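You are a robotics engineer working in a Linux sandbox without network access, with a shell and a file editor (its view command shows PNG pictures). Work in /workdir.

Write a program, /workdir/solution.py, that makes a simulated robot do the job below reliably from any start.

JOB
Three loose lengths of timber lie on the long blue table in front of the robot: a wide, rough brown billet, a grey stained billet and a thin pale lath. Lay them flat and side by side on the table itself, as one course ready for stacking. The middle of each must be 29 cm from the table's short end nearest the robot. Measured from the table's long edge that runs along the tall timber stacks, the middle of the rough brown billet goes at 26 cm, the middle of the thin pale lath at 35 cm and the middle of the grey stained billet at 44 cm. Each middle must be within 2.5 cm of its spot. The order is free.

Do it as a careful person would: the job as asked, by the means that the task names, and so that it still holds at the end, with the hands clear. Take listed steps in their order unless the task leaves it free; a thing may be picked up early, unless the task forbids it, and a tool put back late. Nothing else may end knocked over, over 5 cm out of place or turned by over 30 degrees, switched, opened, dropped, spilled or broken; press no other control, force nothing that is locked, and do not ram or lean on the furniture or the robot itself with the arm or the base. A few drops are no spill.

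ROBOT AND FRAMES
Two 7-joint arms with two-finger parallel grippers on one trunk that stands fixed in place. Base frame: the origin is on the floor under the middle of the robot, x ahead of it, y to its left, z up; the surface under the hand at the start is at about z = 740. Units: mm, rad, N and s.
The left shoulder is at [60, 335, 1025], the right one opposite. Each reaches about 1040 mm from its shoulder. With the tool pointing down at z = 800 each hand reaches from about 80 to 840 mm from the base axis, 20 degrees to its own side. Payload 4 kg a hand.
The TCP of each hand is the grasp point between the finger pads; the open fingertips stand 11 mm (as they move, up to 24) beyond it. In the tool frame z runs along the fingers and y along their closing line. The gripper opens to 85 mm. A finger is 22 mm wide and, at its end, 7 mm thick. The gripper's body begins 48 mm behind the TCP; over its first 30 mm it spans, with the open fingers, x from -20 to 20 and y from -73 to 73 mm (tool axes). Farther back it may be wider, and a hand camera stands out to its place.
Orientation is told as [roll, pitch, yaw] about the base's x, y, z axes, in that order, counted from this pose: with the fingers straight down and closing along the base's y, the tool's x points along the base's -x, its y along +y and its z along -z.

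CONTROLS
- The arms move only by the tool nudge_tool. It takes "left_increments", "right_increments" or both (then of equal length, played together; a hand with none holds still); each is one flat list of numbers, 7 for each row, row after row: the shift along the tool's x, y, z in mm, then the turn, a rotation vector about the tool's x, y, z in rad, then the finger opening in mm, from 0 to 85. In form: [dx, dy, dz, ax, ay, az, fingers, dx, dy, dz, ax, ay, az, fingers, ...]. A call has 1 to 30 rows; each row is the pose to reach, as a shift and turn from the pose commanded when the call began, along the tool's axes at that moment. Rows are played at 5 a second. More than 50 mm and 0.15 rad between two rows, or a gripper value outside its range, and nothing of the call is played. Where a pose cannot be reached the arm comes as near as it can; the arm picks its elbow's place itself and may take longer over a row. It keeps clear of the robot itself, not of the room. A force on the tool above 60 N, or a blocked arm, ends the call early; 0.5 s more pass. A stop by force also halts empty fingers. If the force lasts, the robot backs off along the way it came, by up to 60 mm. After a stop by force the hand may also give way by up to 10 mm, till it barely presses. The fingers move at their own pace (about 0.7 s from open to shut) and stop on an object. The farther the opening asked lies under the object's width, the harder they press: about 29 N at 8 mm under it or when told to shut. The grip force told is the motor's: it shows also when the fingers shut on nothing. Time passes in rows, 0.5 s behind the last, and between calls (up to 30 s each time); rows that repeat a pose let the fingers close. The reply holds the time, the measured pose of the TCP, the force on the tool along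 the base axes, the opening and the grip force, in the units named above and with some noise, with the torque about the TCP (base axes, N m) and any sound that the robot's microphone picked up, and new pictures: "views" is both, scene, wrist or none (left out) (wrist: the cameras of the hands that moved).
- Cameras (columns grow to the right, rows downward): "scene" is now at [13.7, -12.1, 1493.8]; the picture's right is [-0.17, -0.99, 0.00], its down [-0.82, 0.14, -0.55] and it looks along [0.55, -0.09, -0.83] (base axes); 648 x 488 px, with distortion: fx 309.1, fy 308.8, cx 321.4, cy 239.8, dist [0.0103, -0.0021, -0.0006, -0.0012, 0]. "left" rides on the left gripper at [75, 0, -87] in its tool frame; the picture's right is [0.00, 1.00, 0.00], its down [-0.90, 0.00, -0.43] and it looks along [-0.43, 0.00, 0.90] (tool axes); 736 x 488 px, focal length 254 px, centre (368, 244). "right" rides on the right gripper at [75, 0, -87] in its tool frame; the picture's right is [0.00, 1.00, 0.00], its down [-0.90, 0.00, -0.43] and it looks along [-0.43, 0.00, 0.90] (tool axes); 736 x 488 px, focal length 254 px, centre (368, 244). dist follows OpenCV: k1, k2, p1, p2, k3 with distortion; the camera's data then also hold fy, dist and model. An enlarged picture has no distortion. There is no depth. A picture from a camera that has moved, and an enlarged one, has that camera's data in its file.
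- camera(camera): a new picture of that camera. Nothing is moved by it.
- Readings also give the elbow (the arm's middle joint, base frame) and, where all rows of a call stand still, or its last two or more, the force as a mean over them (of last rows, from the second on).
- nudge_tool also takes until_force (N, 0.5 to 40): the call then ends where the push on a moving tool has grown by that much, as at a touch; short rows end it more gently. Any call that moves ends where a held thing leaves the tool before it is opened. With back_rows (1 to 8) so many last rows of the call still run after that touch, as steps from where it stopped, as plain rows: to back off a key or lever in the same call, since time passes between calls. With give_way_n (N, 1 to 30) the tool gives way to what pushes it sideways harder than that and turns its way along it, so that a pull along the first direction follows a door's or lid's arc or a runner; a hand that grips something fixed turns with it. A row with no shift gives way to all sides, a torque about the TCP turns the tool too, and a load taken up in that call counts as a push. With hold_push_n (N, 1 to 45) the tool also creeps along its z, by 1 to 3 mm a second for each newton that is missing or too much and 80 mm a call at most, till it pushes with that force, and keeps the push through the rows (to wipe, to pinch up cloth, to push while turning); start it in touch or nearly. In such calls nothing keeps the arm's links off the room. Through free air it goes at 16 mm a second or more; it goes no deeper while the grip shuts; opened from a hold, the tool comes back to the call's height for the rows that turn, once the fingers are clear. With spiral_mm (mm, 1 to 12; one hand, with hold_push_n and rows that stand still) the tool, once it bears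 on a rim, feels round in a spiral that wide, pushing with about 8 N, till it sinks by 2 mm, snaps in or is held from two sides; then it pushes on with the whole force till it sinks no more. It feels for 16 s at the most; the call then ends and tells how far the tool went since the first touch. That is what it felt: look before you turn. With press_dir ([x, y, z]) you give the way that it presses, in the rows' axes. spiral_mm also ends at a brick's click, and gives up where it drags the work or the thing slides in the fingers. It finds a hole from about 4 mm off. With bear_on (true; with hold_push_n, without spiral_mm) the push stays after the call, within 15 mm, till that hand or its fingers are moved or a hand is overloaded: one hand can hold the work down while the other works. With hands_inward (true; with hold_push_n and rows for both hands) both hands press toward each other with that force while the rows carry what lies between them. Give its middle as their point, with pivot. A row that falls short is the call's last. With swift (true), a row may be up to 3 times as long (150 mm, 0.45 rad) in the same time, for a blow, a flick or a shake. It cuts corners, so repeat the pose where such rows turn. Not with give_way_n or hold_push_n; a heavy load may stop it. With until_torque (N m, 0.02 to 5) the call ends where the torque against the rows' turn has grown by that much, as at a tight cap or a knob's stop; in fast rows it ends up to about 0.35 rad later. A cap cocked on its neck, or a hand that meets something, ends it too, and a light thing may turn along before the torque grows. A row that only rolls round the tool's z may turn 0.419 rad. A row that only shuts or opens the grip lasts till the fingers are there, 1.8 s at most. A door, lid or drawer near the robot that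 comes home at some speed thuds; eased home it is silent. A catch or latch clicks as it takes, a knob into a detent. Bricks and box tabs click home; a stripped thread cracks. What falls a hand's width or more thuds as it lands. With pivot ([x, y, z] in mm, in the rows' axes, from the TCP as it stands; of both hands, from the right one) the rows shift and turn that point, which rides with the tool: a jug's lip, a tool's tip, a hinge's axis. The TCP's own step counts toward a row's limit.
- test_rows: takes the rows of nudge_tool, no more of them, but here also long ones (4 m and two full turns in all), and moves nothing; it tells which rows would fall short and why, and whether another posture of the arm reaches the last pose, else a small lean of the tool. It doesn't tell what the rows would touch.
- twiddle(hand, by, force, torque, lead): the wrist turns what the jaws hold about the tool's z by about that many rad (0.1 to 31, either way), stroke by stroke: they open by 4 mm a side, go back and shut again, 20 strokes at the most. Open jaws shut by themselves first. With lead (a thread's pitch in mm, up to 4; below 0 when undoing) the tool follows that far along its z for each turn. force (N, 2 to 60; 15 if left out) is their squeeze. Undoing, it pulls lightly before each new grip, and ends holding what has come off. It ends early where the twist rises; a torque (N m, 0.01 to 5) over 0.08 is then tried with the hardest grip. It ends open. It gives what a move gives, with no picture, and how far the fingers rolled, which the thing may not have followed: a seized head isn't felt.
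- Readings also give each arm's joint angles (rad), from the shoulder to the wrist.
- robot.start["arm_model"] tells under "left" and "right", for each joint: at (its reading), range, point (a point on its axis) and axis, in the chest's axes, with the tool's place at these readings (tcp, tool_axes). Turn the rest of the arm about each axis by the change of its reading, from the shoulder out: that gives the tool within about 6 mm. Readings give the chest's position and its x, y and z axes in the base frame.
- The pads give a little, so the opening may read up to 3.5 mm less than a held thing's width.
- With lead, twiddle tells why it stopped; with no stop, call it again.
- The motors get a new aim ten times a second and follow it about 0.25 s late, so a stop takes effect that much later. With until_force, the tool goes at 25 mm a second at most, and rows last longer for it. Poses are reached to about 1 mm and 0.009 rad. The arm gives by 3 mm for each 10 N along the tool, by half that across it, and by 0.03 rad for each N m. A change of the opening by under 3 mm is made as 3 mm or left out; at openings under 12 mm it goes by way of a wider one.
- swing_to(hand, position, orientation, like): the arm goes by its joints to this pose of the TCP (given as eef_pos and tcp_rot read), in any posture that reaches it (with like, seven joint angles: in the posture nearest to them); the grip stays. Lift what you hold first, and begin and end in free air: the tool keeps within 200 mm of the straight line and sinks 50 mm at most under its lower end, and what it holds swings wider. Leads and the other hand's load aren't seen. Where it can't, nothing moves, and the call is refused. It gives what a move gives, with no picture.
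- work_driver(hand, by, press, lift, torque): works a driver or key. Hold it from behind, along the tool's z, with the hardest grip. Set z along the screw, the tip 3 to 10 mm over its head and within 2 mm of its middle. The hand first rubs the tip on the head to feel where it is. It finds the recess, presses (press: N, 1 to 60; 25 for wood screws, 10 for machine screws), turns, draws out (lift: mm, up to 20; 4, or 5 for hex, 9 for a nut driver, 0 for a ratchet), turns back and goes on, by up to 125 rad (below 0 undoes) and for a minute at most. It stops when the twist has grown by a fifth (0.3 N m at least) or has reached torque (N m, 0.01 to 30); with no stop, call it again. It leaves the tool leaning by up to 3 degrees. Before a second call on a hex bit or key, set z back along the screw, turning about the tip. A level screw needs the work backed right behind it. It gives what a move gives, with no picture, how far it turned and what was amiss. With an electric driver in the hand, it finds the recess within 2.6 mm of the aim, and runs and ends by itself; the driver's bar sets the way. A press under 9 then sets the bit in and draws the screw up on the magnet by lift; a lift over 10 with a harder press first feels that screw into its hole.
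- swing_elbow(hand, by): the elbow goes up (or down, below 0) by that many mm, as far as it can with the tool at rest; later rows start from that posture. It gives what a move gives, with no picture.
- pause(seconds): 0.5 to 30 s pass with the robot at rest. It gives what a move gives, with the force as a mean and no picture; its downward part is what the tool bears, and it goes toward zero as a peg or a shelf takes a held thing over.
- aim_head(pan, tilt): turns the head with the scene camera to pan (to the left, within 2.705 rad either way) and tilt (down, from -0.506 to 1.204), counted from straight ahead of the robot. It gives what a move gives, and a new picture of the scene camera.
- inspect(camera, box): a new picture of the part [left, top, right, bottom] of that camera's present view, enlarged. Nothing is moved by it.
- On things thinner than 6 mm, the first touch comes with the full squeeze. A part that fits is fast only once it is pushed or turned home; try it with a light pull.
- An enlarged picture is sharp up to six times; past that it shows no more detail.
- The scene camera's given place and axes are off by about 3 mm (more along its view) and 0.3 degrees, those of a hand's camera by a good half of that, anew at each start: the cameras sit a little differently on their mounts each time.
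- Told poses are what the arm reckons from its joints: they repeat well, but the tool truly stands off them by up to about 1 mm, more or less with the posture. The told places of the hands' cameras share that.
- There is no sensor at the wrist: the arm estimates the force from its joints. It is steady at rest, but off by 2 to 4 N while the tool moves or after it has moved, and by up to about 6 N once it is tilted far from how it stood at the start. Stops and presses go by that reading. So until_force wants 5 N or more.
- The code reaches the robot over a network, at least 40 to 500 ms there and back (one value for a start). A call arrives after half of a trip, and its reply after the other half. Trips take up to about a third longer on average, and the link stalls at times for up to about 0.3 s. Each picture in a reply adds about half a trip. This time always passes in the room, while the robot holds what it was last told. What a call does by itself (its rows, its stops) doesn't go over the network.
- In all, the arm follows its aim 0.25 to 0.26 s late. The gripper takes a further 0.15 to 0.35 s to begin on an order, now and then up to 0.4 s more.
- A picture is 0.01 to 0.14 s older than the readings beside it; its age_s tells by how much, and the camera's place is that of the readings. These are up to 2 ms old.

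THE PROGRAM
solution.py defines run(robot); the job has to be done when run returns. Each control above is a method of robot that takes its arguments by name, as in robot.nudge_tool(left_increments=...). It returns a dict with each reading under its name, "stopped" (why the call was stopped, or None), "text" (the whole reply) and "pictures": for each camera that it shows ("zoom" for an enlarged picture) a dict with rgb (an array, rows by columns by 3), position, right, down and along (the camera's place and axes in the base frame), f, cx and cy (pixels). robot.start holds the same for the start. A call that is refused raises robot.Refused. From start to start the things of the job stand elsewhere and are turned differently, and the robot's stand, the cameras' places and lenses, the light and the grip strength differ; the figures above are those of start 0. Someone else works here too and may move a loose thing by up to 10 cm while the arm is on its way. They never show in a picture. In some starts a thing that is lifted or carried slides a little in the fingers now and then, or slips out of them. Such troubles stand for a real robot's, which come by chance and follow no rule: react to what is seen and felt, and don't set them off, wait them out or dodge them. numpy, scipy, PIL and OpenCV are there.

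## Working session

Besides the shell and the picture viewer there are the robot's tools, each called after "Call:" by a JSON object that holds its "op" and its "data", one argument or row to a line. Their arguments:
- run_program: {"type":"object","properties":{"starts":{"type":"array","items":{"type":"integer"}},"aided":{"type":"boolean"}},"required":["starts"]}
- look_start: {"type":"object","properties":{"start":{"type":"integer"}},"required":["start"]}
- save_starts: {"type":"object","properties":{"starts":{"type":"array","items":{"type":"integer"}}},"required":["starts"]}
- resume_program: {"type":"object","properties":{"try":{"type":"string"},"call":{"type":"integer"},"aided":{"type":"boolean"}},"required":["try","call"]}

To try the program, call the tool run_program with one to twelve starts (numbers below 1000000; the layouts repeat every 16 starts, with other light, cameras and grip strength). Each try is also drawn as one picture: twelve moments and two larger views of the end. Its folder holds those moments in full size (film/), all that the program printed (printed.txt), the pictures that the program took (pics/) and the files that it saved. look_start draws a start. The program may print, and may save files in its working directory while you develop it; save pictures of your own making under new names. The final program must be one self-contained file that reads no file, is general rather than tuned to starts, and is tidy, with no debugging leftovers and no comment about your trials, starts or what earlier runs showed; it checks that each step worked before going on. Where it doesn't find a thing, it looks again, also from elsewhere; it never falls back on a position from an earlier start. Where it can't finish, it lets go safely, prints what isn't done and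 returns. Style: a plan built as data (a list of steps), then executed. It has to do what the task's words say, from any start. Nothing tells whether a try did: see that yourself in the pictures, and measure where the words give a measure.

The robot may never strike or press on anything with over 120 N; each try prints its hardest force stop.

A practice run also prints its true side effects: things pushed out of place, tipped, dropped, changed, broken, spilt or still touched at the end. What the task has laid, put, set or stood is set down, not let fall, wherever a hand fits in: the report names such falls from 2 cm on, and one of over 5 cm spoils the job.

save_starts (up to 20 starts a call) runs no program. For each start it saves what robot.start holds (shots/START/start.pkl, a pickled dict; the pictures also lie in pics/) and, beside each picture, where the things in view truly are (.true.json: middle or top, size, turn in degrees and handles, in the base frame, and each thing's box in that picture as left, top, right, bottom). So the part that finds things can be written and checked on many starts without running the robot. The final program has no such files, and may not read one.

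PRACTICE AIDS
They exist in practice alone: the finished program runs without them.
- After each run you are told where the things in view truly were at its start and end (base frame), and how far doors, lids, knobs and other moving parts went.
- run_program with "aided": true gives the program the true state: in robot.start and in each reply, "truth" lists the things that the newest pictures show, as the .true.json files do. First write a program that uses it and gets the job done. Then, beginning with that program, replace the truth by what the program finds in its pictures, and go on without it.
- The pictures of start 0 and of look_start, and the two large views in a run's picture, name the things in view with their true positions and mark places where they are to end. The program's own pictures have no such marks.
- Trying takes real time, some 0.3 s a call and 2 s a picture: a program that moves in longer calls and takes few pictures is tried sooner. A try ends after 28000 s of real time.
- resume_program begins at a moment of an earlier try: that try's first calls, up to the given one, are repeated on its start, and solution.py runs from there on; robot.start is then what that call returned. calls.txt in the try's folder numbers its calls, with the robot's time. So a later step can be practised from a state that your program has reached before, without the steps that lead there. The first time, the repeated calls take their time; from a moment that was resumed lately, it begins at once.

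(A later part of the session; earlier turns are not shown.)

```bash
cd /workdir/my && ls && wc -l part1.py part2.py devtail.py && cat part1.py
```

```text
a.png
b.png
build.sh
col.py
col2.py
data.py
devtail.py
ed.py
ev1.py
ev2.py
ev3.py
mont.py
part1.py
part2.py
scenes0.png
scenes1.png
scenes2.png
scenes3.png
vis1.py
vis2.py
vis3.py
vis4.py
  432 part1.py
  385 part2.py
   43 devtail.py
  860 total
"""Lay three lengths of timber flat and side by side on the blue table.

The head camera surveys the table and the timber. From that a plan is built as a
list of steps and executed; a step that finds things other than planned raises
Trouble, upon which the hand lets go safely and a new plan is built from a new survey.

Units are mm, rad and N. A place is (x, y, yaw) in the base frame.
"""
from collections import namedtuple

import cv2
import numpy as np
from scipy.ndimage import gaussian_filter1d
from scipy.optimize import least_squares
from scipy.spatial.transform import Rotation

# ----------------------------------------------------------------------------- the job

# tone is (blue - red) / (blue + red), shade the red against the blue of the table's paint;
# from_edge is the middle's distance from the table's edge along the stacks.
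Timber = namedtuple("Timber", "name length width height tone shade from_edge")
TIMBERS = (
    Timber("rough brown billet", 554, 65, 22, -0.18, 0.88, 260),
    Timber("grey stained billet", 490, 50, 24, 0.05, 0.72, 440),
    Timber("thin pale lath", 500, 30, 20, -0.02, 1.12, 350),
)
FROM_END = 290
TABLE_Z = 740
PAINT_TONE = 0.25                   # the table's paint is bluer than this
WORK_LENGTH = 1100                  # the part of the table that is searched
RIM = 32                            # the worn, dark border of the table top
END_FACE = 3                        # how much of the top's end face the head sees
AIM = 10, 0.03                      # mm and rad; a piece farther off is laid again
ALLOWED = 20, 0.09                  # the job's tolerance, less what a survey may err
MAX_PLANS = 12

# ----------------------------------------------------------------------------- the robot

HANDS = ("left", "right")
SIDE = {"left": 1, "right": -1}
SHOULDER = {"left": np.array([60, 335, 1025]), "right": np.array([60, -335, 1025])}
FINGERS_DOWN = np.diag([-1.0, 1.0, -1.0])
HAND_LENGTH = 310                   # from the wrist to the TCP
EASY_REACH = 705                    # from the shoulder to the wrist
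MAX_OPENING = 85
FINGER_THICKNESS = 8
FINGER_DEPTH = 120                  # of the fingertips, in their camera's view
LEAST_ROOM = 10                     # beside a piece, for a finger to be tried there
TOUCH = 12                          # the rise in force that ends a move toward the table
SLIDE_PUSH, SLIDE_BY = 12, 30
HIGH_HOVER, LOW_HOVER = 180, 50     # along the fingers, back from the gripping pose
LIFT, LIFT_OVER = 35, 45            # over the bare table, and over other timber
CLEAR_Z = 930                       # above this a hand travels freely
PARK = 450, 455, 1000               # x, y to the hand's own side, z
PARK_YAW = 0.35                     # outward, which keeps the last joint off its end
ELBOW_OUT = [-1.1, 0.7, -1.4, 1.6, 0.7, 1.45, 2.4]
HEAD_POSES = ((0.0, 1.0), (0.2, 0.85), (-0.2, 1.15))
LOOKOUT = 400, 150, 1080            # from here a hand's camera overlooks the table


class Trouble(Exception):
    """A step did not work, or things are not as the plan has them."""


# ----------------------------------------------------------------------------- geometry

def to_base(place, along, across):
    """Base x, y of points given along and across a place."""
    along, across = np.broadcast_arrays(along, across)
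    c, s = np.cos(place[2]), np.sin(place[2])
    return np.stack([place[0] + c * along - s * across, place[1] + s * along + c * across], -1)


def to_local(place, xy):
    """The inverse of to_base."""
    dx, dy = xy[..., 0] - place[0], xy[..., 1] - place[1]
    c, s = np.cos(place[2]), np.sin(place[2])
    return c * dx + s * dy, c * dy - s * dx


def shifted(place, along=0.0, across=0.0, turn=0.0):
    return np.array([*to_base(place, along, across), place[2] + turn])


def half_turns(angle):
    """The smallest turn that brings a bar to the same direction."""
    return (angle + np.pi / 2) % np.pi - np.pi / 2


def near(a, b, mm, rad):
    return np.linalg.norm(a[:2] - b[:2]) <= mm and abs(half_turns(a[2] - b[2])) <= rad


def distance_to(timber, place, xy):
    """How far points lie outside a piece's footprint."""
    along, across = to_local(place, xy)
    return np.hypot(np.maximum(np.abs(along) - timber.length / 2, 0),
                    np.maximum(np.abs(across) - timber.width / 2, 0))


def gap_to_others(timber, place, places):
    """The least distance from a piece at this place to any other piece."""
    points = to_base(place, np.linspace(-0.5, 0.5, 41)[:, None] * timber.length,
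                     np.linspace(-0.5, 0.5, 5) * timber.width)
    return min((distance_to(other, at, points).min() for other, at in places.items() if other != timber),
               default=np.inf)


def finger_room(timber, place, places):
    """The free width to the right and to the left of a piece's middle."""
    room = []
    for side in (-1, 1):
        points = to_base(place, np.linspace(-20, 20, 5), side * timber.width / 2)
        room.append(min((distance_to(other, at, points).min() for other, at in places.items()
                         if other != timber and side * to_local(place, nearest_on(other, at, place))[1] >= 0),
                        default=np.inf))
    return np.array(room)


def nearest_on(timber, place, xy):
    """The point of a piece's middle line that is nearest to xy."""
    return to_base(place, np.clip(to_local(place, xy)[0], -timber.length / 2, timber.length / 2), 0)


def finger_clearances(timber, place, places):
    """How far the right and the left finger are to stand off a piece's sides."""
    widest = min(11, (MAX_OPENING - timber.width) / 2)
    return np.clip((finger_room(timber, place, places) - FINGER_THICKNESS) / 2, 3.5, widest)


def ramp(values, zero, one):
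    return np.clip((values - zero) / (one - zero), 0, 1)


class Table(namedtuple("Table", "corner width stacks_on_right")):
    """corner is the place of the near right corner, its yaw along the table's length."""

    def spot(self, timber):
        """Where a piece is to lie, along and across the table."""
        return FROM_END, timber.from_edge if self.stacks_on_right else self.width - timber.from_edge

    def place(self, spot):
        return shifted(self.corner, *spot)

    def inset(self, xy):
        """How far points lie inside the near end and the long edges."""
        along, across = to_local(self.corner, xy)
        return np.minimum(along, np.minimum(across, self.width - across))


# ----------------------------------------------------------------------------- seeing

class View:
    """A picture that is sampled at points of the room."""

    def __init__(self, picture):
        self.picture = picture
        self.position = np.asarray(picture["position"], float)
        self.axes = np.array([picture["right"], picture["down"], picture["along"]], float)
        rgb = cv2.GaussianBlur(np.asarray(picture["rgb"], np.float32), (0, 0), 0.7)
        red, blue = rgb[..., 0], rgb[..., 2]
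        self.tone = (blue - red) / (blue + red + 20)
        paint = blue[self.tone > PAINT_TONE]
        self.shade = red / (np.median(paint) if paint.size else np.float32(200))
        self.clear = np.ones(red.shape, np.float32)

    def project(self, points):
        """Columns, rows and depths of base points."""
        p = self.picture
        local = (points - self.position) @ self.axes.T
        depth = np.maximum(local[..., 2], 1e-3)
        x, y = (np.clip(local[..., i] / depth, -2.5, 2.5) for i in (0, 1))
        if p.get("dist") is not None:
            k1, k2, p1, p2, k3 = p["dist"]
            r2 = x * x + y * y
            gain = 1 + r2 * (k1 + r2 * (k2 + r2 * k3))
            x, y = (x * gain + 2 * p1 * x * y + p2 * (r2 + 2 * x * x),
                    y * gain + p1 * (r2 + 2 * y * y) + 2 * p2 * x * y)
        return p["f"] * x + p["cx"] - 0.5, p.get("fy", p["f"]) * y + p["cy"] - 0.5, depth

    def sample(self, xy, z, *images):
        """The images' values on a grid of points at height z; 0 outside the picture."""
        points = np.concatenate([xy, np.full(xy.shape[:-1] + (1,), z)], -1)
        column, row, _ = self.project(points)
        column, row = column.astype(np.float32), row.astype(np.float32)
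        return [cv2.remap(image, column, row, cv2.INTER_LINEAR) for image in images]

    def hide_arm(self, joints):
        """Blank out an arm, given its shoulder, elbow, wrist and TCP."""
        for start, end, radius in zip(joints, joints[1:], (75, 70, 90)):
            for column, row, depth in zip(*self.project(np.linspace(start, end, 14))):
                if depth > radius:
                    size = int(self.picture["f"] * radius / depth)
                    cv2.circle(self.clear, (int(column), int(row)), size, 0, -1)

    def hide_fingers(self, opening):
        """Blank out the gripper in the picture of its own camera."""
        rows, columns = np.indices(self.clear.shape)
        right = (columns - self.picture["cx"]) / self.picture["f"]
        down = (rows - self.picture["cy"]) / self.picture["f"]
        beside = np.abs(right) > (opening / 2 - 4) / FINGER_DEPTH
        self.clear[(down > 0.61) | ((down > 0.09) & beside)] = 0

    def mount_error(self):
        """How far a hand's camera sits to its right, by where the open fingers mirror each other."""
        dark = ramp(np.asarray(self.picture["rgb"], np.float32).max(2), 100, 60)
        row, column = int(self.picture["cy"]), int(self.picture["cx"])
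        band = dark[row + 26:row + 106]
        mirrored = band[:, column - 150:column - 20][:, ::-1]
        shift = min(range(-16, 17),
                    key=lambda s: np.abs(mirrored - band[:, column + 20 + s:column + 150 + s]).mean())
        return -shift / 2 * FINGER_DEPTH / self.picture["f"]

    def timber_maps(self, table, xy, z):
        """On a grid at height z: how much like timber it looks, and whether that counts.

        Only what has the table behind it counts, as the floor is as grey as timber.
        """
        tone, shade, clear = self.sample(xy, z, self.tone, self.shade, self.clear)
        stretch = (self.position[2] - TABLE_Z) / (self.position[2] - z)
        inset = table.inset(self.position[:2] + (xy - self.position[:2]) * stretch)
        bright = np.where(inset < RIM, ramp(shade, 0.40, 0.58), ramp(shade, 0.12, 0.30))
        wood = ramp(tone, 0.28, 0.12) * bright
        counts = (clear > 0.99) & (inset > -2)
        return wood.astype(np.float32), counts.astype(np.float32), tone, shade


def step_filter(values, sigma):
    """The rise of values along their rows, scaled so that a sharp step gives its height."""
    return gaussian_filter1d(values, sigma, axis=1, order=1, mode="nearest") * sigma * 2.5


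def rough_table(view):
    """The table as the outline of its blue paint gives it, or None."""
    cell = 4
    x, y = np.meshgrid(np.arange(0, 1500, cell), np.arange(-900, 900, cell), indexing="ij")
    xy = np.stack([x, y], -1).astype(float)
    tone, clear = view.sample(xy, TABLE_Z, view.tone, view.clear)
    blue = ((tone > PAINT_TONE) & (clear > 0.5)).astype(np.uint8)
    blue = cv2.morphologyEx(blue, cv2.MORPH_OPEN, np.ones((5, 5), np.uint8))
    joined = cv2.morphologyEx(blue, cv2.MORPH_CLOSE, np.ones((1, 25), np.uint8))
    count, labels, stats, _ = cv2.connectedComponentsWithStats(joined)
    if count < 2:
        return None
    points = xy[(labels == 1 + np.argmax(stats[1:, cv2.CC_STAT_AREA])) & (blue > 0)]
    if len(points) * cell ** 2 < 300_000:
        return None

    def width_at(yaw):
        across = to_local((0, 0, yaw), points)[1]
        return np.ptp(np.percentile(across, [0.5, 99.5]))

    yaw = min(np.arange(-0.5, 0.5, 0.005), key=width_at)
    along, across = to_local((0, 0, yaw), points)
    right, left = np.percentile(across, [0.3, 99.7])
    corner = shifted((0, 0, yaw), np.percentile(along, 0.3), right)
    return Table(corner, left - right, True)


def edge_points(view, xy):
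    """On rows of points that run outward over an edge: the paint's ends, and the rim's ends."""
    tone, shade, clear = view.sample(xy, TABLE_Z, view.tone, view.shade, view.clear)
    step = step_filter(shade, 2.5)
    paint_ends, rim_ends = [], []
    for i in np.flatnonzero(clear.min(1) > 0.99):
        painted = np.flatnonzero(tone[i] > PAINT_TONE)
        if painted.size and painted[-1] < 60 and shade[i, painted[-1] + 6] < 0.55:
            paint_ends.append(xy[i, painted[-1]])
        j = 28 + step[i, 28:-8].argmax()
        if step[i, j] > 0.12 and shade[i, j - 6] < 0.45 and shade[i, j + 7] > 0.48:
            rim_ends.append(xy[i, j])
    if len(rim_ends) < 20:
        rim_ends = []
    return np.reshape(paint_ends, (-1, 2)), np.reshape(rim_ends, (-1, 2))


def find_table(view):
    """The table, or None. An edge that timber hides is told by the paint and the rim's width."""
    rough = rough_table(view)
    if rough is None:
        return None
    outward = np.arange(-30.0, 42.0)
    lengthwise = np.arange(30.0, WORK_LENGTH, 6)[:, None]
    crosswise = np.arange(20.0, rough.width - 20, 6)[:, None]
    rows = ((-outward, crosswise), (lengthwise, -outward), (lengthwise, rough.width + outward))
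    edges = [edge_points(view, to_base(rough.corner, along, across)) for along, across in rows]
    if min(len(paint_ends) for paint_ends, _ in edges) < 20 or sum(len(e[1]) for e in edges) < 40:
        return None

    def misfit(guess):
        corner, width, rim = guess[:3], guess[3], guess[4]

        def inset(side, points):
            along, across = to_local(corner, points)
            return (along, across, width - across)[side]

        return np.concatenate([np.r_[0.25 * (inset(side, paint_ends) - rim), inset(side, rim_ends)]
                               for side, (paint_ends, rim_ends) in enumerate(edges)])

    first = [*shifted(rough.corner, -12, -12), rough.width + 24, 18]
    best = least_squares(misfit, first, loss="soft_l1", f_scale=1.5, x_scale=[1, 1, 1e-3, 1, 1]).x
    corner, width = shifted(best[:3], along=END_FACE), best[3]

    def timber_share(across):
        xy = to_base(corner, lengthwise + 500, across)
        return (view.sample(xy, TABLE_Z, view.tone)[0] < -0.03).mean()

    beyond = np.arange(50.0, 500.0, 10)
    return Table(corner, width, timber_share(-beyond) >= timber_share(width + beyond))


def oddness(timber, tone, shade):
    """How far a colour is from that of a piece; 0 within what light and cameras change."""
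    return (5 * np.maximum(np.abs(tone - timber.tone) - 0.06, 0)
            + 2.5 * np.maximum(np.abs(shade - timber.shade) - 0.17, 0))


def outline(view, timber, place):
    """Ends and sides of a piece's silhouette in the plane of its top, from its middle."""
    share = timber.height / (view.position[2] - TABLE_Z)
    bounds = []
    for eye, half in zip(to_local(place, view.position[:2]), (timber.length / 2, timber.width / 2)):
        bounds.append((min(-half, -half + (eye + half) * share), max(half, half + (eye - half) * share)))
    return bounds


def fit_across(view, table, timber, place, reach, slopes):
    """Shift and turn a place so that the piece's long edges match the picture."""
    _, (right, left) = outline(view, timber, place)
    along = np.arange(-timber.length / 2 + 15, timber.length / 2 - 15, 4)[:, None]
    across = np.arange(-110.0, 111.0)
    wood, counts, _, shade = view.timber_maps(table, to_base(place, along, across), TABLE_Z + timber.height)
    counts = cv2.erode(counts, np.ones((1, 5), np.uint8))
    rise = step_filter(wood, 2.0) * counts
    contrast = np.minimum(np.abs(step_filter(shade, 2.0)), 0.4) * counts
    fill = cv2.blur((2 * wood - 1) * counts, (timber.width | 1, 1))
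    shifts = np.arange(-reach, reach + 0.1, 0.5)

    def along_line(image, offset, slope):
        columns = (offset + shifts + slope * along - across[0]).astype(np.float32)
        rows = np.broadcast_to(np.arange(len(along), dtype=np.float32)[:, None], columns.shape)
        return cv2.remap(image, columns, rows.copy(), cv2.INTER_LINEAR).mean(0)

    def score(slope):
        # A side face may be lit or black, so either its upper or its lower edge shows.
        half = timber.width / 2
        return (np.maximum(*(along_line(contrast + rise, edge, slope) for edge in (-half, right)))
                + np.maximum(*(along_line(contrast - rise, edge, slope) for edge in (half, left)))
                + along_line(fill, 0, slope))

    scores = np.array([score(slope) for slope in slopes])
    i, j = np.unravel_index(scores.argmax(), scores.shape)
    return shifted(place, across=shifts[j], turn=np.arctan(slopes[i]))


def fit_along(view, table, timber, place, reach):
    """Shift a place lengthwise onto the piece's ends; it stays where no end is in sight."""
    (back, front), _ = outline(view, timber, place)
    along = np.arange(back - reach, front + reach + 2)
    across = np.linspace(-0.25, 0.25, 5) * timber.width
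    xy = to_base(place, along[:, None], across)
    wood, counts, _, _ = view.timber_maps(table, xy, TABLE_Z + timber.height)
    total = np.concatenate([[0], np.cumsum(((2 * wood - 1) * counts).mean(1))])
    shifts = np.arange(-reach, reach + 1)
    starts = shifts + reach
    scores = total[starts + int(round(front - back))] - total[starts] - 0.15 * np.abs(shifts)
    return shifted(place, along=shifts[scores.argmax()])


def fit_timber(view, table, timber, place):
    """The place of a piece that lies close to the given one."""
    place = fit_across(view, table, timber, place, 30, np.linspace(-0.08, 0.08, 33))
    place = fit_along(view, table, timber, place, 120)
    return fit_across(view, table, timber, place, 5, np.linspace(-0.012, 0.012, 25))


Match = namedtuple("Match", "in_sight agrees")


def match(view, table, timber, place):
    """The share of a piece's top that is in sight, and whether it looks like that piece."""
    along = np.arange(-timber.length / 2 + 8, timber.length / 2 - 8, 4)[:, None]
    across = np.linspace(-0.5, 0.5, 9) * (timber.width - 14)
    wood, counts, tone, shade = view.timber_maps(table, to_base(place, along, across), TABLE_Z + timber.height)
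    if not counts.any():
        return Match(0.0, False)
    filled = wood[counts > 0].mean()
    odd = oddness(timber, np.median(tone[counts > 0]), np.median(shade[counts > 0]))
    return Match(counts.mean(), filled > 0.85 and odd < 0.3)


def search_timber(view, table, timber, known):
    """Where on the table a piece most likely lies, apart from the pieces already known."""
    cell, half = 5, 170
    steps = (np.arange(2 * half + 1) - half) * float(cell)
    middle = shifted(table.corner, WORK_LENGTH / 2 - 100, table.width / 2)
    xy = to_base(middle, steps[:, None], steps)
    wood, counts, tone, shade = view.timber_maps(table, xy, TABLE_Z + timber.height / 2)
    for other, place in known.items():
        wood[distance_to(other, place, xy) < 3] = 0
    wood *= counts
    layers = [2 * wood - counts, wood, wood * tone, wood * shade, np.float32(table.inset(xy) > 0)]
    length, width = int(timber.length / cell) | 1, int(timber.width / cell) | 1

    def mean_over(image, cells_across):
        return cv2.blur(image, (cells_across, length), borderType=cv2.BORDER_CONSTANT)

    best_score, best = -np.inf, None
    for turn in np.radians(np.arange(-90, 90, 2.5)):
        spin = cv2.getRotationMatrix2D((half, half), -np.degrees(turn), 1)
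        *turned, on_table = (cv2.warpAffine(layer, spin, layer.shape) for layer in layers)
        fill, amount, tones, shades = (mean_over(layer, width) for layer in turned)
        surplus = (mean_over(turned[1], width + 6) * (width + 6) - amount * width) / 6
        amount = np.maximum(amount, 0.05)
        score = fill - 0.3 * surplus - oddness(timber, tones / amount, shades / amount)
        score[on_table < 0.5] = -np.inf
        i, j = np.unravel_index(score.argmax(), score.shape)
        if score[i, j] > best_score:
            best_score, best = score[i, j], shifted(shifted(middle, turn=turn), steps[i], steps[j])
    return best


def find_timbers(view, table, known):
    """The known places, with those of the other pieces that this view shows well."""
    places = dict(known)
    for timber in TIMBERS:
        if timber not in places:
            place = fit_timber(view, table, timber, search_timber(view, table, timber, places))
            seen = match(view, table, timber, place)
            if seen.agrees and seen.in_sight > 0.5:
                places[timber] = place
    return places
```

```bash
cd /workdir/my && cat part2.py && cat devtail.py && cat build.sh
```

```text
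# ----------------------------------------------------------------------------- planning

Move = namedtuple("Move", "timber spot steps")
Step = namedtuple("Step", "action move")
CARRY = ("approach", "line_up", "descend", "grip", "lift", "carry", "set_down", "release", "check")
SLIDE = ("approach", "line_up", "slide", "check")


def crosses_others(timber, source, target, places):
    """Whether the straight way between two places leads over another piece."""
    way = np.array([*(target - source)[:2], half_turns(target[2] - source[2])])
    return any(gap_to_others(timber, source + share * way, places) < 4 for share in np.linspace(0.1, 1, 19))


def next_move(table, places, wedged):
    """The best move toward the finished course, or None. No finger fits beside wedged pieces."""
    goals = {timber: table.place(table.spot(timber)) for timber in places}
    to_do = [timber for timber in TIMBERS if timber in places and not near(places[timber], goals[timber], *AIM)]
    grippable = [timber for timber in to_do
                 if timber not in wedged and finger_room(timber, places[timber], places).min() >= LEAST_ROOM]

    ready = [timber for timber in grippable if gap_to_others(timber, goals[timber], places) >= 20]
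    if ready:
        timber = min(ready, key=lambda t: crosses_others(t, places[t], goals[t], places))
        return Move(timber, table.spot(timber), CARRY)

    slides = []
    for timber in to_do:
        if timber not in grippable:
            right, left = finger_room(timber, places[timber], places)
            place = shifted(places[timber], across=SLIDE_BY if left > right else -SLIDE_BY)
            if max(right, left) >= SLIDE_BY + LEAST_ROOM and table.inset(place) > 60:
                slides.append((table.inset(place), Move(timber, to_local(table.corner, place), SLIDE)))
    if slides:
        return max(slides, key=lambda slide: slide[0])[1]

    for timber in grippable:
        def in_nobodys_way(spot):
            return min(gap_to_others(timber, table.place(spot), others) for others in (places, goals)) >= 35

        if any(gap_to_others(other, goals[other], {timber: places[timber]}) < 20 for other in to_do):
            spots = [(FROM_END, across) for across in np.arange(80, table.width - 80, 10)]
            spots = sorted(spots, key=lambda spot: np.linalg.norm((table.place(spot) - places[timber])[:2]))
            for spot in filter(in_nobodys_way, spots):
                return Move(timber, spot, CARRY)
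    return None


def build_plan(table, places, wedged):
    """The list of steps that leads from these places to the finished course."""
    places, wedged, plan = dict(places), set(wedged), []
    for _ in range(3 * len(TIMBERS)):
        move = next_move(table, places, wedged)
        if move is None:
            break
        plan += [Step(action, move) for action in move.steps]
        yaw = places[move.timber][2] if move.steps == SLIDE else table.corner[2]
        places[move.timber] = np.array([*table.place(move.spot)[:2], yaw])
        wedged.discard(move.timber)
    return plan


# ----------------------------------------------------------------------------- moving

def tool_axes(yaw, lean=0.0):
    """The tool's axes with the fingers down, their tips leaning ahead by lean."""
    return Rotation.from_euler("yz", [-lean, yaw]).as_matrix() @ FINGERS_DOWN


def fingertip_reach(opening):
    """How far the fingertips stand beyond the TCP; they swing on links as they shut."""
    return 11 + 0.92 * (np.sqrt(57.15 ** 2 - (opening / 2 - 4.9) ** 2) - 43.04)


def stretch(hand, place, lean):
    """The distance from the shoulder to the wrist, at its longest while working at a place."""
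    point, fingers = np.array([*place[:2], TABLE_Z + 25]), tool_axes(half_turns(place[2]), lean)[:, 2]
    return max(np.linalg.norm(point - (HAND_LENGTH + back) * fingers - SHOULDER[hand])
               for back in (0, HIGH_HOVER))


def choose_hand(source, target):
    """The hand that reaches both places best, and the least lean that it needs."""
    for lean in (0.0, 0.1, 0.2, 0.3):
        needs = {hand: max(stretch(hand, source, lean), stretch(hand, target, lean)) for hand in HANDS}
        hand = min(needs, key=needs.get)
        if needs[hand] <= EASY_REACH:
            break
    return hand, lean


class Arms:
    """Straight moves to poses in the base frame, and the pictures that come with them."""

    def __init__(self, robot):
        self.robot = robot
        self.reply = robot.start

    def read(self, hand, name):
        return np.array(self.reply[f"{hand}_{name}"], float)

    def position(self, hand):
        return self.read(hand, "eef_pos")

    def axes(self, hand):
        return Rotation.from_euler("xyz", self.read(hand, "tcp_rot")).as_matrix() @ FINGERS_DOWN

    def nudge(self, hand, position, axes, opening, step, **options):
        """One call along a straight line, in rows of step mm; tells whether it ran to its end."""
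        now = self.axes(hand)
        shift = now.T @ (position - self.position(hand))
        turn = Rotation.from_matrix(now.T @ axes).as_rotvec()
        count = int(min(29, max(1, np.linalg.norm(shift) / step + 1, np.linalg.norm(turn) / 0.08 + 1)))
        shares = [*np.arange(1, count + 1) / count, 1]
        rows = [float(value) for share in shares for value in (*share * shift, *share * turn, opening)]
        self.reply = self.robot.nudge_tool(**{f"{hand}_increments": rows}, **options)
        return not self.reply["stopped"]

    def go(self, hand, position, axes, opening, step=40, within=5, **options):
        """Move through free air."""
        for _ in range(2):
            if not self.nudge(hand, position, axes, opening, step, **options):
                raise Trouble(f"the {hand} hand was stopped: {self.reply['stopped']}")
            if np.linalg.norm(self.position(hand) - position) <= within:
                return
        raise Trouble(f"the {hand} hand fell short of its aim")

    def lower(self, hand, position, axes, opening):
        """Move down gently until there or on something; returns how far above position it ended.

        The force estimate can stop a free move too, so only a stop that repeats is a touch.
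        """
        last_stop = np.inf
        for _ in range(5):
            arrived = self.nudge(hand, position, axes, opening, 4, until_force=TOUCH)
            z = self.position(hand)[2]
            if arrived or last_stop - z < 2.5:
                break
            last_stop = z
        return z - position[2]

    def set_fingers(self, hand, opening):
        self.reply = self.robot.nudge_tool(**{f"{hand}_increments": [0, 0, 0, 0, 0, 0, float(opening)] * 2})

    def rise(self, hand):
        """Go straight up to the height of free travel, the fingers as they are."""
        x, y, z = self.position(hand)
        if z < CLEAR_Z - 15:
            inward = SHOULDER[hand][:2] - (x, y)
            opening = min(MAX_OPENING, max(0.0, float(self.read(hand, "opening"))))
            axes = self.axes(hand)
            self.go(hand, np.array([x, y, max(z, TABLE_Z + 90)]), axes, opening, step=20, within=12)
            self.go(hand, np.array([*((x, y) + 0.05 * inward), CLEAR_Z]), axes, opening, within=25)

    def park(self):
        """Both hands beside the table, out of the head's view, with the elbows outward."""
        for hand in HANDS:
            position, yaw = np.array(PARK) * (1, SIDE[hand], 1), SIDE[hand] * PARK_YAW
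            if np.linalg.norm(self.position(hand) - position) > 25:
                self.rise(hand)
                self.go(hand, position, tool_axes(yaw), MAX_OPENING, within=25)
            if self.read(hand, "joint angles")[2] > 0:
                try:
                    self.reply = self.robot.swing_to(hand=hand, position=position.tolist(),
                                                     orientation=[0, 0, yaw], like=ELBOW_OUT)
                except self.robot.Refused:
                    print(f"the {hand} arm keeps its posture")

    def head_view(self):
        view = View(self.reply["pictures"]["scene"])
        for hand in HANDS:
            tcp = self.position(hand)
            wrist = tcp - HAND_LENGTH * self.axes(hand)[:, 2]
            view.hide_arm([SHOULDER[hand], self.read(hand, "elbow"), wrist, tcp])
        return view

    def hand_view(self, hand, mount_error=None):
        """The hand's view, and its camera's mount error, which open fingers tell if not given."""
        view = View(self.reply["pictures"][hand])
        if mount_error is None:
            mount_error = view.mount_error()
        view.position = view.position + mount_error * view.axes[0]
        view.hide_fingers(float(self.read(hand, "opening")))
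        return view, mount_error

    def overviews(self):
        """Views of the table from ever other standpoints."""
        for pan, tilt in HEAD_POSES:
            self.reply = self.robot.aim_head(pan=pan, tilt=tilt)
            yield self.head_view()
        self.reply = self.robot.aim_head(pan=HEAD_POSES[0][0], tilt=HEAD_POSES[0][1])
        for hand in HANDS:
            position = np.array(LOOKOUT) * (1, SIDE[hand], 1)
            self.go(hand, position, tool_axes(0), MAX_OPENING, within=25, views="wrist")
            view, _ = self.hand_view(hand)
            self.park()
            yield view


# ----------------------------------------------------------------------------- working

class Worker:
    """Executes the steps of a plan; each action of a step is a method here."""

    def __init__(self, robot):
        self.arms = Arms(robot)
        self.table = None
        self.places = {}        # of the pieces, as the last survey saw them
        self.wedged = set()     # pieces beside which a finger found no room
        self.held = None        # the piece that the fingers were shut on
        self.hand = None        # this and what follows belong to the move in hand
        self.lean = self.mount_error = self.found = self.target = None
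        self.opening = self.grip_z = self.carry_z = None

    def survey(self):
        """Clear the view, then find the table and every piece anew."""
        self.arms.park()
        self.places = {}
        for view in self.arms.overviews():
            if not self.places:
                self.table = find_table(view) or self.table
            if self.table is not None:
                self.places = find_timbers(view, self.table, self.places)
            if len(self.places) == len(TIMBERS):
                return

    def pose_at(self, place, z, back=0.0):
        """The hand's position and axes at a place, drawn back along the fingers."""
        axes = tool_axes(half_turns(place[2]), self.lean)
        return np.array([*place[:2], z]) - back * axes[:, 2], axes

    def holds(self):
        return self.held is not None and abs(self.arms.read(self.hand, "opening") - self.held.width) < 6

    def approach(self, move):
        """Hover high over the piece and find it with the hand's camera."""
        timber, surveyed = move.timber, self.places[move.timber]
        target = self.table.place(move.spot)
        self.hand, self.lean = choose_hand(surveyed, target)
        self.grip_z = TABLE_Z + 3 + fingertip_reach(timber.width) * np.cos(self.lean) + 11 * np.sin(self.lean)
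        self.arms.go(self.hand, *self.pose_at(surveyed, self.grip_z, HIGH_HOVER), MAX_OPENING, views="wrist")
        view, self.mount_error = self.arms.hand_view(self.hand)
        self.found = fit_timber(view, self.table, timber, surveyed)
        if not (match(view, self.table, timber, self.found).agrees and near(self.found, surveyed, 24, 0.04)):
            raise Trouble(f"the {timber.name} is not where the survey saw it")
        # The head's camera errs alike on the piece and on the table, so the target shifts along.
        self.target = target + (*(self.found - surveyed)[:2], 0)

    def line_up(self, move):
        """Hover just over the piece, measure it closely, and see that nothing has moved."""
        timber = move.timber
        self.opening = timber.width + finger_clearances(timber, self.places[timber], self.places).sum()
        self.arms.go(self.hand, *self.pose_at(self.found, self.grip_z, LOW_HOVER), self.opening,
                     step=25, views="both")
        view, _ = self.arms.hand_view(self.hand, self.mount_error)
        found = fit_across(view, self.table, timber, self.found, 30, np.linspace(-0.06, 0.06, 41))
        if not (match(view, self.table, timber, found).agrees and near(found, self.found, 6, 0.025)):
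            raise Trouble(f"the {timber.name} has moved")
        self.found = found
        view = self.arms.head_view()
        for piece, place in self.places.items():
            seen = match(view, self.table, piece, place)
            slid = not near(fit_along(view, self.table, piece, place, 120), place, 20, np.inf)
            if seen.in_sight > 0.2 and (slid or not seen.agrees):
                raise Trouble(f"the {piece.name} has moved")

    def descend(self, move):
        """Bring the open fingers down on either side of the piece."""
        timber = move.timber
        right, left = finger_clearances(timber, self.places[timber], self.places)
        self.found = shifted(self.found, across=(left - right) / 2)
        self.arms.go(self.hand, *self.pose_at(self.found, self.grip_z, LOW_HOVER - 15), self.opening,
                     step=15, within=2)
        if self.arms.lower(self.hand, *self.pose_at(self.found, self.grip_z), self.opening) > 6:
            if min(right, left) < 6:
                self.wedged.add(timber)
            raise Trouble(f"the fingers met something on their way down at the {timber.name}")

    def grip(self, move):
        self.held = move.timber
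        self.arms.set_fingers(self.hand, 0)
        if not self.holds():
            raise Trouble(f"what the fingers shut on is not as wide as the {move.timber.name}")

    def move_held(self, place, step):
        self.arms.go(self.hand, *self.pose_at(place, self.carry_z), 0, step=step)
        if not self.holds():
            raise Trouble(f"the {self.held.name} has slipped out")

    def lift(self, move):
        crossing = crosses_others(move.timber, self.places[move.timber], self.target, self.places)
        self.carry_z = self.grip_z + (LIFT_OVER if crossing else LIFT)
        self.move_held(self.found, step=10)

    def carry(self, move):
        self.move_held(self.target, step=25)

    def set_down(self, move):
        """Lower the piece till the table bears it; it may have sunk a little in the fingers."""
        above = self.arms.lower(self.hand, *self.pose_at(self.target, self.grip_z - 1), 0)
        if not self.holds():
            raise Trouble(f"the {move.timber.name} has slipped out")
        if above > 16:
            raise Trouble(f"the {move.timber.name} met something above the table")

    def release(self, move):
        opening = move.timber.width + 2 * finger_clearances(move.timber, self.target, self.places).min()
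        self.arms.set_fingers(self.hand, opening)
        if self.arms.read(self.hand, "opening") < opening - 3:
            raise Trouble("the fingers did not open")
        self.held = None

    def slide(self, move):
        """Draw a piece away from its neighbour with the shut fingertips on its top."""
        top = TABLE_Z + move.timber.height + fingertip_reach(0)
        self.arms.set_fingers(self.hand, 0)
        position, axes = self.pose_at(self.found, top - 5)
        if self.arms.lower(self.hand, position, axes, 0) > 15:
            raise Trouble(f"the fingertips met something above the {move.timber.name}")
        for xy in (self.found[:2], self.target[:2]):
            position = np.array([*xy, self.arms.position(self.hand)[2]])
            if not self.arms.nudge(self.hand, position, axes, 0, 3, hold_push_n=SLIDE_PUSH):
                raise Trouble(f"the slide was stopped: {self.arms.reply['stopped']}")

    def check(self, move):
        """Survey again: the piece is to be at its target, and the others where they were."""
        before = self.places
        self.wedged.discard(move.timber)
        self.survey()
        for timber, place in before.items():
            tolerance = AIM
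            if timber == move.timber:
                place, tolerance = self.table.place(move.spot), AIM if move.steps == CARRY else (12, np.inf)
            if timber not in self.places or not near(self.places[timber], place, *tolerance):
                raise Trouble(f"the {timber.name} does not lie as planned")

    def let_go(self):
        """After trouble: put back what is still held, and open the fingers."""
        if self.held is None:
            return
        arms, hand = self.arms, self.hand
        arms.reply = arms.robot.pause(seconds=1)
        if self.holds() and arms.position(hand)[2] > self.grip_z + 4:
            here = arms.position(hand)
            arms.nudge(hand, np.array([*here[:2], self.carry_z]), arms.axes(hand), 0, 10)
            arms.nudge(hand, *self.pose_at(self.found, self.carry_z), 0, 20)
            arms.lower(hand, np.array([*arms.position(hand)[:2], self.grip_z - 1]), arms.axes(hand), 0)
        if arms.read(hand, "opening") > 5:
            arms.set_fingers(hand, min(MAX_OPENING, arms.read(hand, "opening") + 8))
        self.held = None

    def left_to_do(self, tolerance):
        """In words, what the last survey shows to be undone."""
        if self.table is None:
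            return ["the table was not found"]
        undone = []
        for timber in TIMBERS:
            if timber not in self.places:
                undone.append(f"the {timber.name} was not found")
            elif not near(self.places[timber], self.table.place(self.table.spot(timber)), *tolerance):
                undone.append(f"the {timber.name} is not on its spot")
        return undone


def run(robot):
    worker = Worker(robot)
    surveyed = False
    for plans_made in range(MAX_PLANS + 1):
        try:
            if not surveyed:
                worker.let_go()
                worker.survey()
            surveyed = True
            plan = build_plan(worker.table, worker.places, worker.wedged)
            if not plan or plans_made == MAX_PLANS:
                break
            for step in plan:
                getattr(worker, step.action)(step.move)
        except (Trouble, robot.Refused) as trouble:
            print(f"planning anew: {trouble}")
            surveyed = False
    undone = worker.left_to_do(ALLOWED) if surveyed else ["the last survey could not be made"]
    print("not done: " + "; ".join(undone) if undone else "done: the three pieces lie on their spots")


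# ---- development wrapper
import pickle as _pk, traceback as _tb, builtins as _bi
_OUT=[]; _LOG=[]
def print(*a): _OUT.append(' '.join(str(x) for x in a))
np.set_printoptions(precision=2,suppress=True)
class _Proxy:
    def __init__(s,r): s._r=r; s.start=r.start; s.Refused=r.Refused; s.tag='start'; s.n=0
    def __getattr__(s,name):
        f=getattr(s._r,name)
        def g(**kw):
            r=f(**kw); s.n+=1
            h=[k.split('_')[0] for k in kw if k.endswith('increments')]
            extra=[l for l in r['text'].split('\n') if not l.startswith(('left_','right_','chest','head','time')) and 'joints allow' not in l and l!=r['stopped']]
            if h: h=h[0]; _OUT.append(f"    {s.n} t{r['time']} {s.tag} {h} {r[h+'_eef_pos']} F{r[h+'_ft_force']} o{r[h+'_opening']} j7 {r[h+'_joint angles'][6]}"+(f" STOP {r['stopped'][:110]}" if r['stopped'] else '')+(f' EXTRA {extra}' if extra else ''))
            if r.get('pictures'): _LOG.append(dict(tag=s.tag,read={k:v for k,v in r.items() if k not in('pictures',)},pictures=r['pictures']))
            return r
        return g
def _wrap(name):
    f=getattr(Worker,name)
    def g(self,*a):
        self.arms.robot.tag=name
        if name=='approach': print('MOVE',a[0].timber.name,np.array(a[0].spot),a[0].steps[2])
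        _hook(self,name,a)
        r=f(self,*a)
        if name=='survey' and self.table is not None: print('SURVEY',self.table.corner,round(self.table.width),[(t.name.split()[1],np.array([*to_local(self.table.corner,p),np.degrees(half_turns(p[2]-self.table.corner[2]))]).round(1).tolist()) for t,p in self.places.items()])
        if name in('approach','line_up'): print('  found',self.hand,self.lean,self.found,'target',self.target,'mount',round(self.mount_error,1),'open',self.opening)
        return r
    setattr(Worker,name,g)
def _hook(w,name,a): pass
def _before(p): pass
for _n in set(CARRY+SLIDE+('survey','let_go')): _wrap(_n)
_run=run
def run(robot):
    p=_Proxy(robot)
    try:
        _before(p); _run(p)
    except Exception:
        _OUT.append(_tb.format_exc()); raise
    finally:
        open('out.txt','w').write('\n'.join(_OUT)+'\n'); _pk.dump(_LOG,open('log.pkl','wb'))
        _bi.print('\n'.join(l[:150] for l in _OUT if l.startswith(('planning','done','not done','the '))))
#!/bin/bash
cd /workdir/my; cat part1.py part2.py "$@" > ../solution.py; python3 -c "import sys; sys.path.insert(0,'/workdir'); import solution"; rm -rf ../__pycache__
```

```bash
cd /workdir && ls runs | tail -8; for d in runs/005_*; do echo == $d; ls $d; cut -c1-210 $d/out.txt | grep -v '^    ' ; grep -c STOP $d/out.txt; done
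```

```text
004_start29
004_start6
004_start7
004_start8
004_start9
005_start0
005_start13
005_start5
== runs/005_start0
calls.txt
film
film.png
log.pkl
out.txt
pics
printed.txt
solution.py
SURVEY [ 241.58 -425.55   -0.  ] 680 [('brown', [320.0, 110.9, 0.0]), ('stained', [237.0, 648.9, -0.3]), ('pale', [311.0, 536.4, 0.0])]
MOVE rough brown billet [290 260] descend
  found right 0.0 [ 570.7  -312.95    0.  ] target [ 540.86 -163.82   -0.  ] mount -0.5 open None
  found right 0.0 [ 570.69 -311.45    0.  ] target [ 540.86 -163.82   -0.  ] mount -0.5 open 85.0
SURVEY [ 241.97 -425.81   -0.  ] 680 [('brown', [290.0, 257.8, -0.4]), ('stained', [237.0, 648.9, -0.3]), ('pale', [310.0, 536.3, 0.0])]
MOVE thin pale lath [290 350] descend
  found left 0.0 [559.24 114.35  -0.  ] target [539.14 -71.96  -0.  ] mount -0.7 open 85.0
  found left 0.0 [559.24 113.35  -0.  ] target [539.14 -71.96  -0.  ] mount -0.7 open 52.0
SURVEY [ 241.94 -425.76   -0.  ] 680 [('brown', [290.0, 257.8, -0.3]), ('stained', [237.0, 649.3, -0.3]), ('pale', [292.0, 351.3, 0.0])]
MOVE grey stained billet [290 440] descend
  found left 0.0 [487.33 225.45  -0.  ] target [540.21  16.07  -0.  ] mount -0.9 open 52.0
  found left 0.0 [487.33 228.95  -0.  ] target [540.21  16.07  -0.  ] mount -0.9 open 72.0
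SURVEY [ 241.62 -425.45   -0.  ] 680 [('brown', [290.0, 257.7, -0.3]), ('stained', [298.0, 439.2, 0.3]), ('pale', [291.0, 352.2, 0.0])]
done: the three pieces lie on their spots
0
== runs/005_start13
calls.txt
film
film.png
log.pkl
out.txt
pics
printed.txt
solution.py
SURVEY [ 241.98 -372.68   -0.  ] 677 [('brown', [220.0, 226.6, 0.0]), ('stained', [174.0, 626.6, 0.0]), ('pale', [243.0, 574.6, 0.0])]
MOVE rough brown billet [290 260] descend
  found right 0.0 [ 475.38 -145.42    0.  ] target [ 545.44 -112.15   -0.  ] mount -1.4 open None
  found right 0.0 [ 475.38 -145.92    0.  ] target [ 545.44 -112.15   -0.  ] mount -1.4 open 85.0
SURVEY [ 242.28 -372.77   -0.  ] 677 [('brown', [295.0, 260.1, 0.6]), ('stained', [174.0, 626.6, 0.0]), ('pale', [243.0, 574.6, 0.0])]
MOVE thin pale lath [290 350] descend
  found left 0.0 [497.25 204.44  -0.  ] target [543.87 -20.28  -0.  ] mount -0.7 open 85.0
  found left 0.0 [497.25 203.94   0.  ] target [543.87 -20.28  -0.  ] mount -0.7 open 44.5
SURVEY [ 242.32 -372.72   -0.  ] 677 [('brown', [295.0, 261.1, 0.6]), ('stained', [174.0, 627.1, 0.3]), ('pale', [292.0, 349.7, -0.6])]
MOVE grey stained billet [290 440] descend
  found left 0.0 [430.39 260.13   0.  ] target [546.06  72.81  -0.  ] mount -0.7 open 44.5
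  found left 0.0 [430.39 260.13   0.  ] target [546.06  72.81  -0.  ] mount -0.7 open 72.0
SURVEY [ 242.05 -372.88   -0.  ] 677 [('brown', [295.0, 261.1, 0.6]), ('stained', [299.0, 441.6, -0.3]), ('pale', [292.0, 349.7, -0.6])]
done: the three pieces lie on their spots
0
== runs/005_start5
calls.txt
film
film.png
log.pkl
out.txt
pics
printed.txt
solution.py
SURVEY [ 297.91 -325.6     0.  ] 683 [('brown', [250.0, 37.6, 0.0]), ('stained', [330.0, 650.1, -0.2]), ('pale', [450.0, 525.6, 0.0])]
MOVE rough brown billet [290 260] descend
  found right 0.0 [ 545.9 -298.9    0. ] target [585.81 -76.49   0.  ] mount 0.7 open None
  found right 0.0 [ 545.9 -300.4    0. ] target [585.81 -76.49   0.  ] mount 0.7 open 85.0
SURVEY [ 297.48 -322.77   -0.  ] 681 [('brown', [295.0, 248.7, 0.3]), ('stained', [329.0, 648.2, -0.1]), ('pale', [450.0, 523.2, 0.1])]
planning anew: the rough brown billet does not lie as planned
SURVEY [ 297.55 -322.88   -0.  ] 681 [('brown', [295.0, 248.6, 0.3]), ('stained', [329.0, 648.1, -0.2]), ('pale', [450.0, 523.6, 0.0])]
MOVE rough brown billet [290 260] descend
  found right 0.0 [584.71 -77.98   0.  ] target [579.71 -66.58  -0.  ] mount 0.7 open 85.0
  found right 0.0 [584.7  -77.48   0.  ] target [579.71 -66.58  -0.  ] mount 0.7 open 85.0
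SURVEY [ 297.65 -322.87   -0.  ] 681 [('brown', [290.0, 258.1, 0.1]), ('stained', [330.0, 648.1, -0.2]), ('pale', [450.0, 523.6, 0.0])]
MOVE thin pale lath [290 350] descend
  found left 0.1 [751.89 199.51  -0.  ] target [591.81  25.99  -0.  ] mount 0.9 open 85.0
  found left 0.1 [751.89 199.51  -0.  ] target [591.81  25.99  -0.  ] mount 0.9 open 52.0
SURVEY [ 297.63 -322.87   -0.  ] 681 [('brown', [290.0, 259.6, 0.0]), ('stained', [330.0, 648.6, 0.0]), ('pale', [291.0, 348.6, 0.1])]
MOVE grey stained billet [290 440] descend
  found left 0.0 [626.94 326.55  -0.  ] target [586.84 118.    -0.  ] mount 0.9 open 52.0
  found left 0.0 [626.94 326.55  -0.  ] target [586.84 118.    -0.  ] mount 0.9 open 72.0
SURVEY [ 297.83 -322.93   -0.  ] 681 [('brown', [290.0, 259.5, 0.0]), ('stained', [290.0, 439.5, 0.0]), ('pale', [291.0, 348.5, 0.0])]
done: the three pieces lie on their spots
0
```

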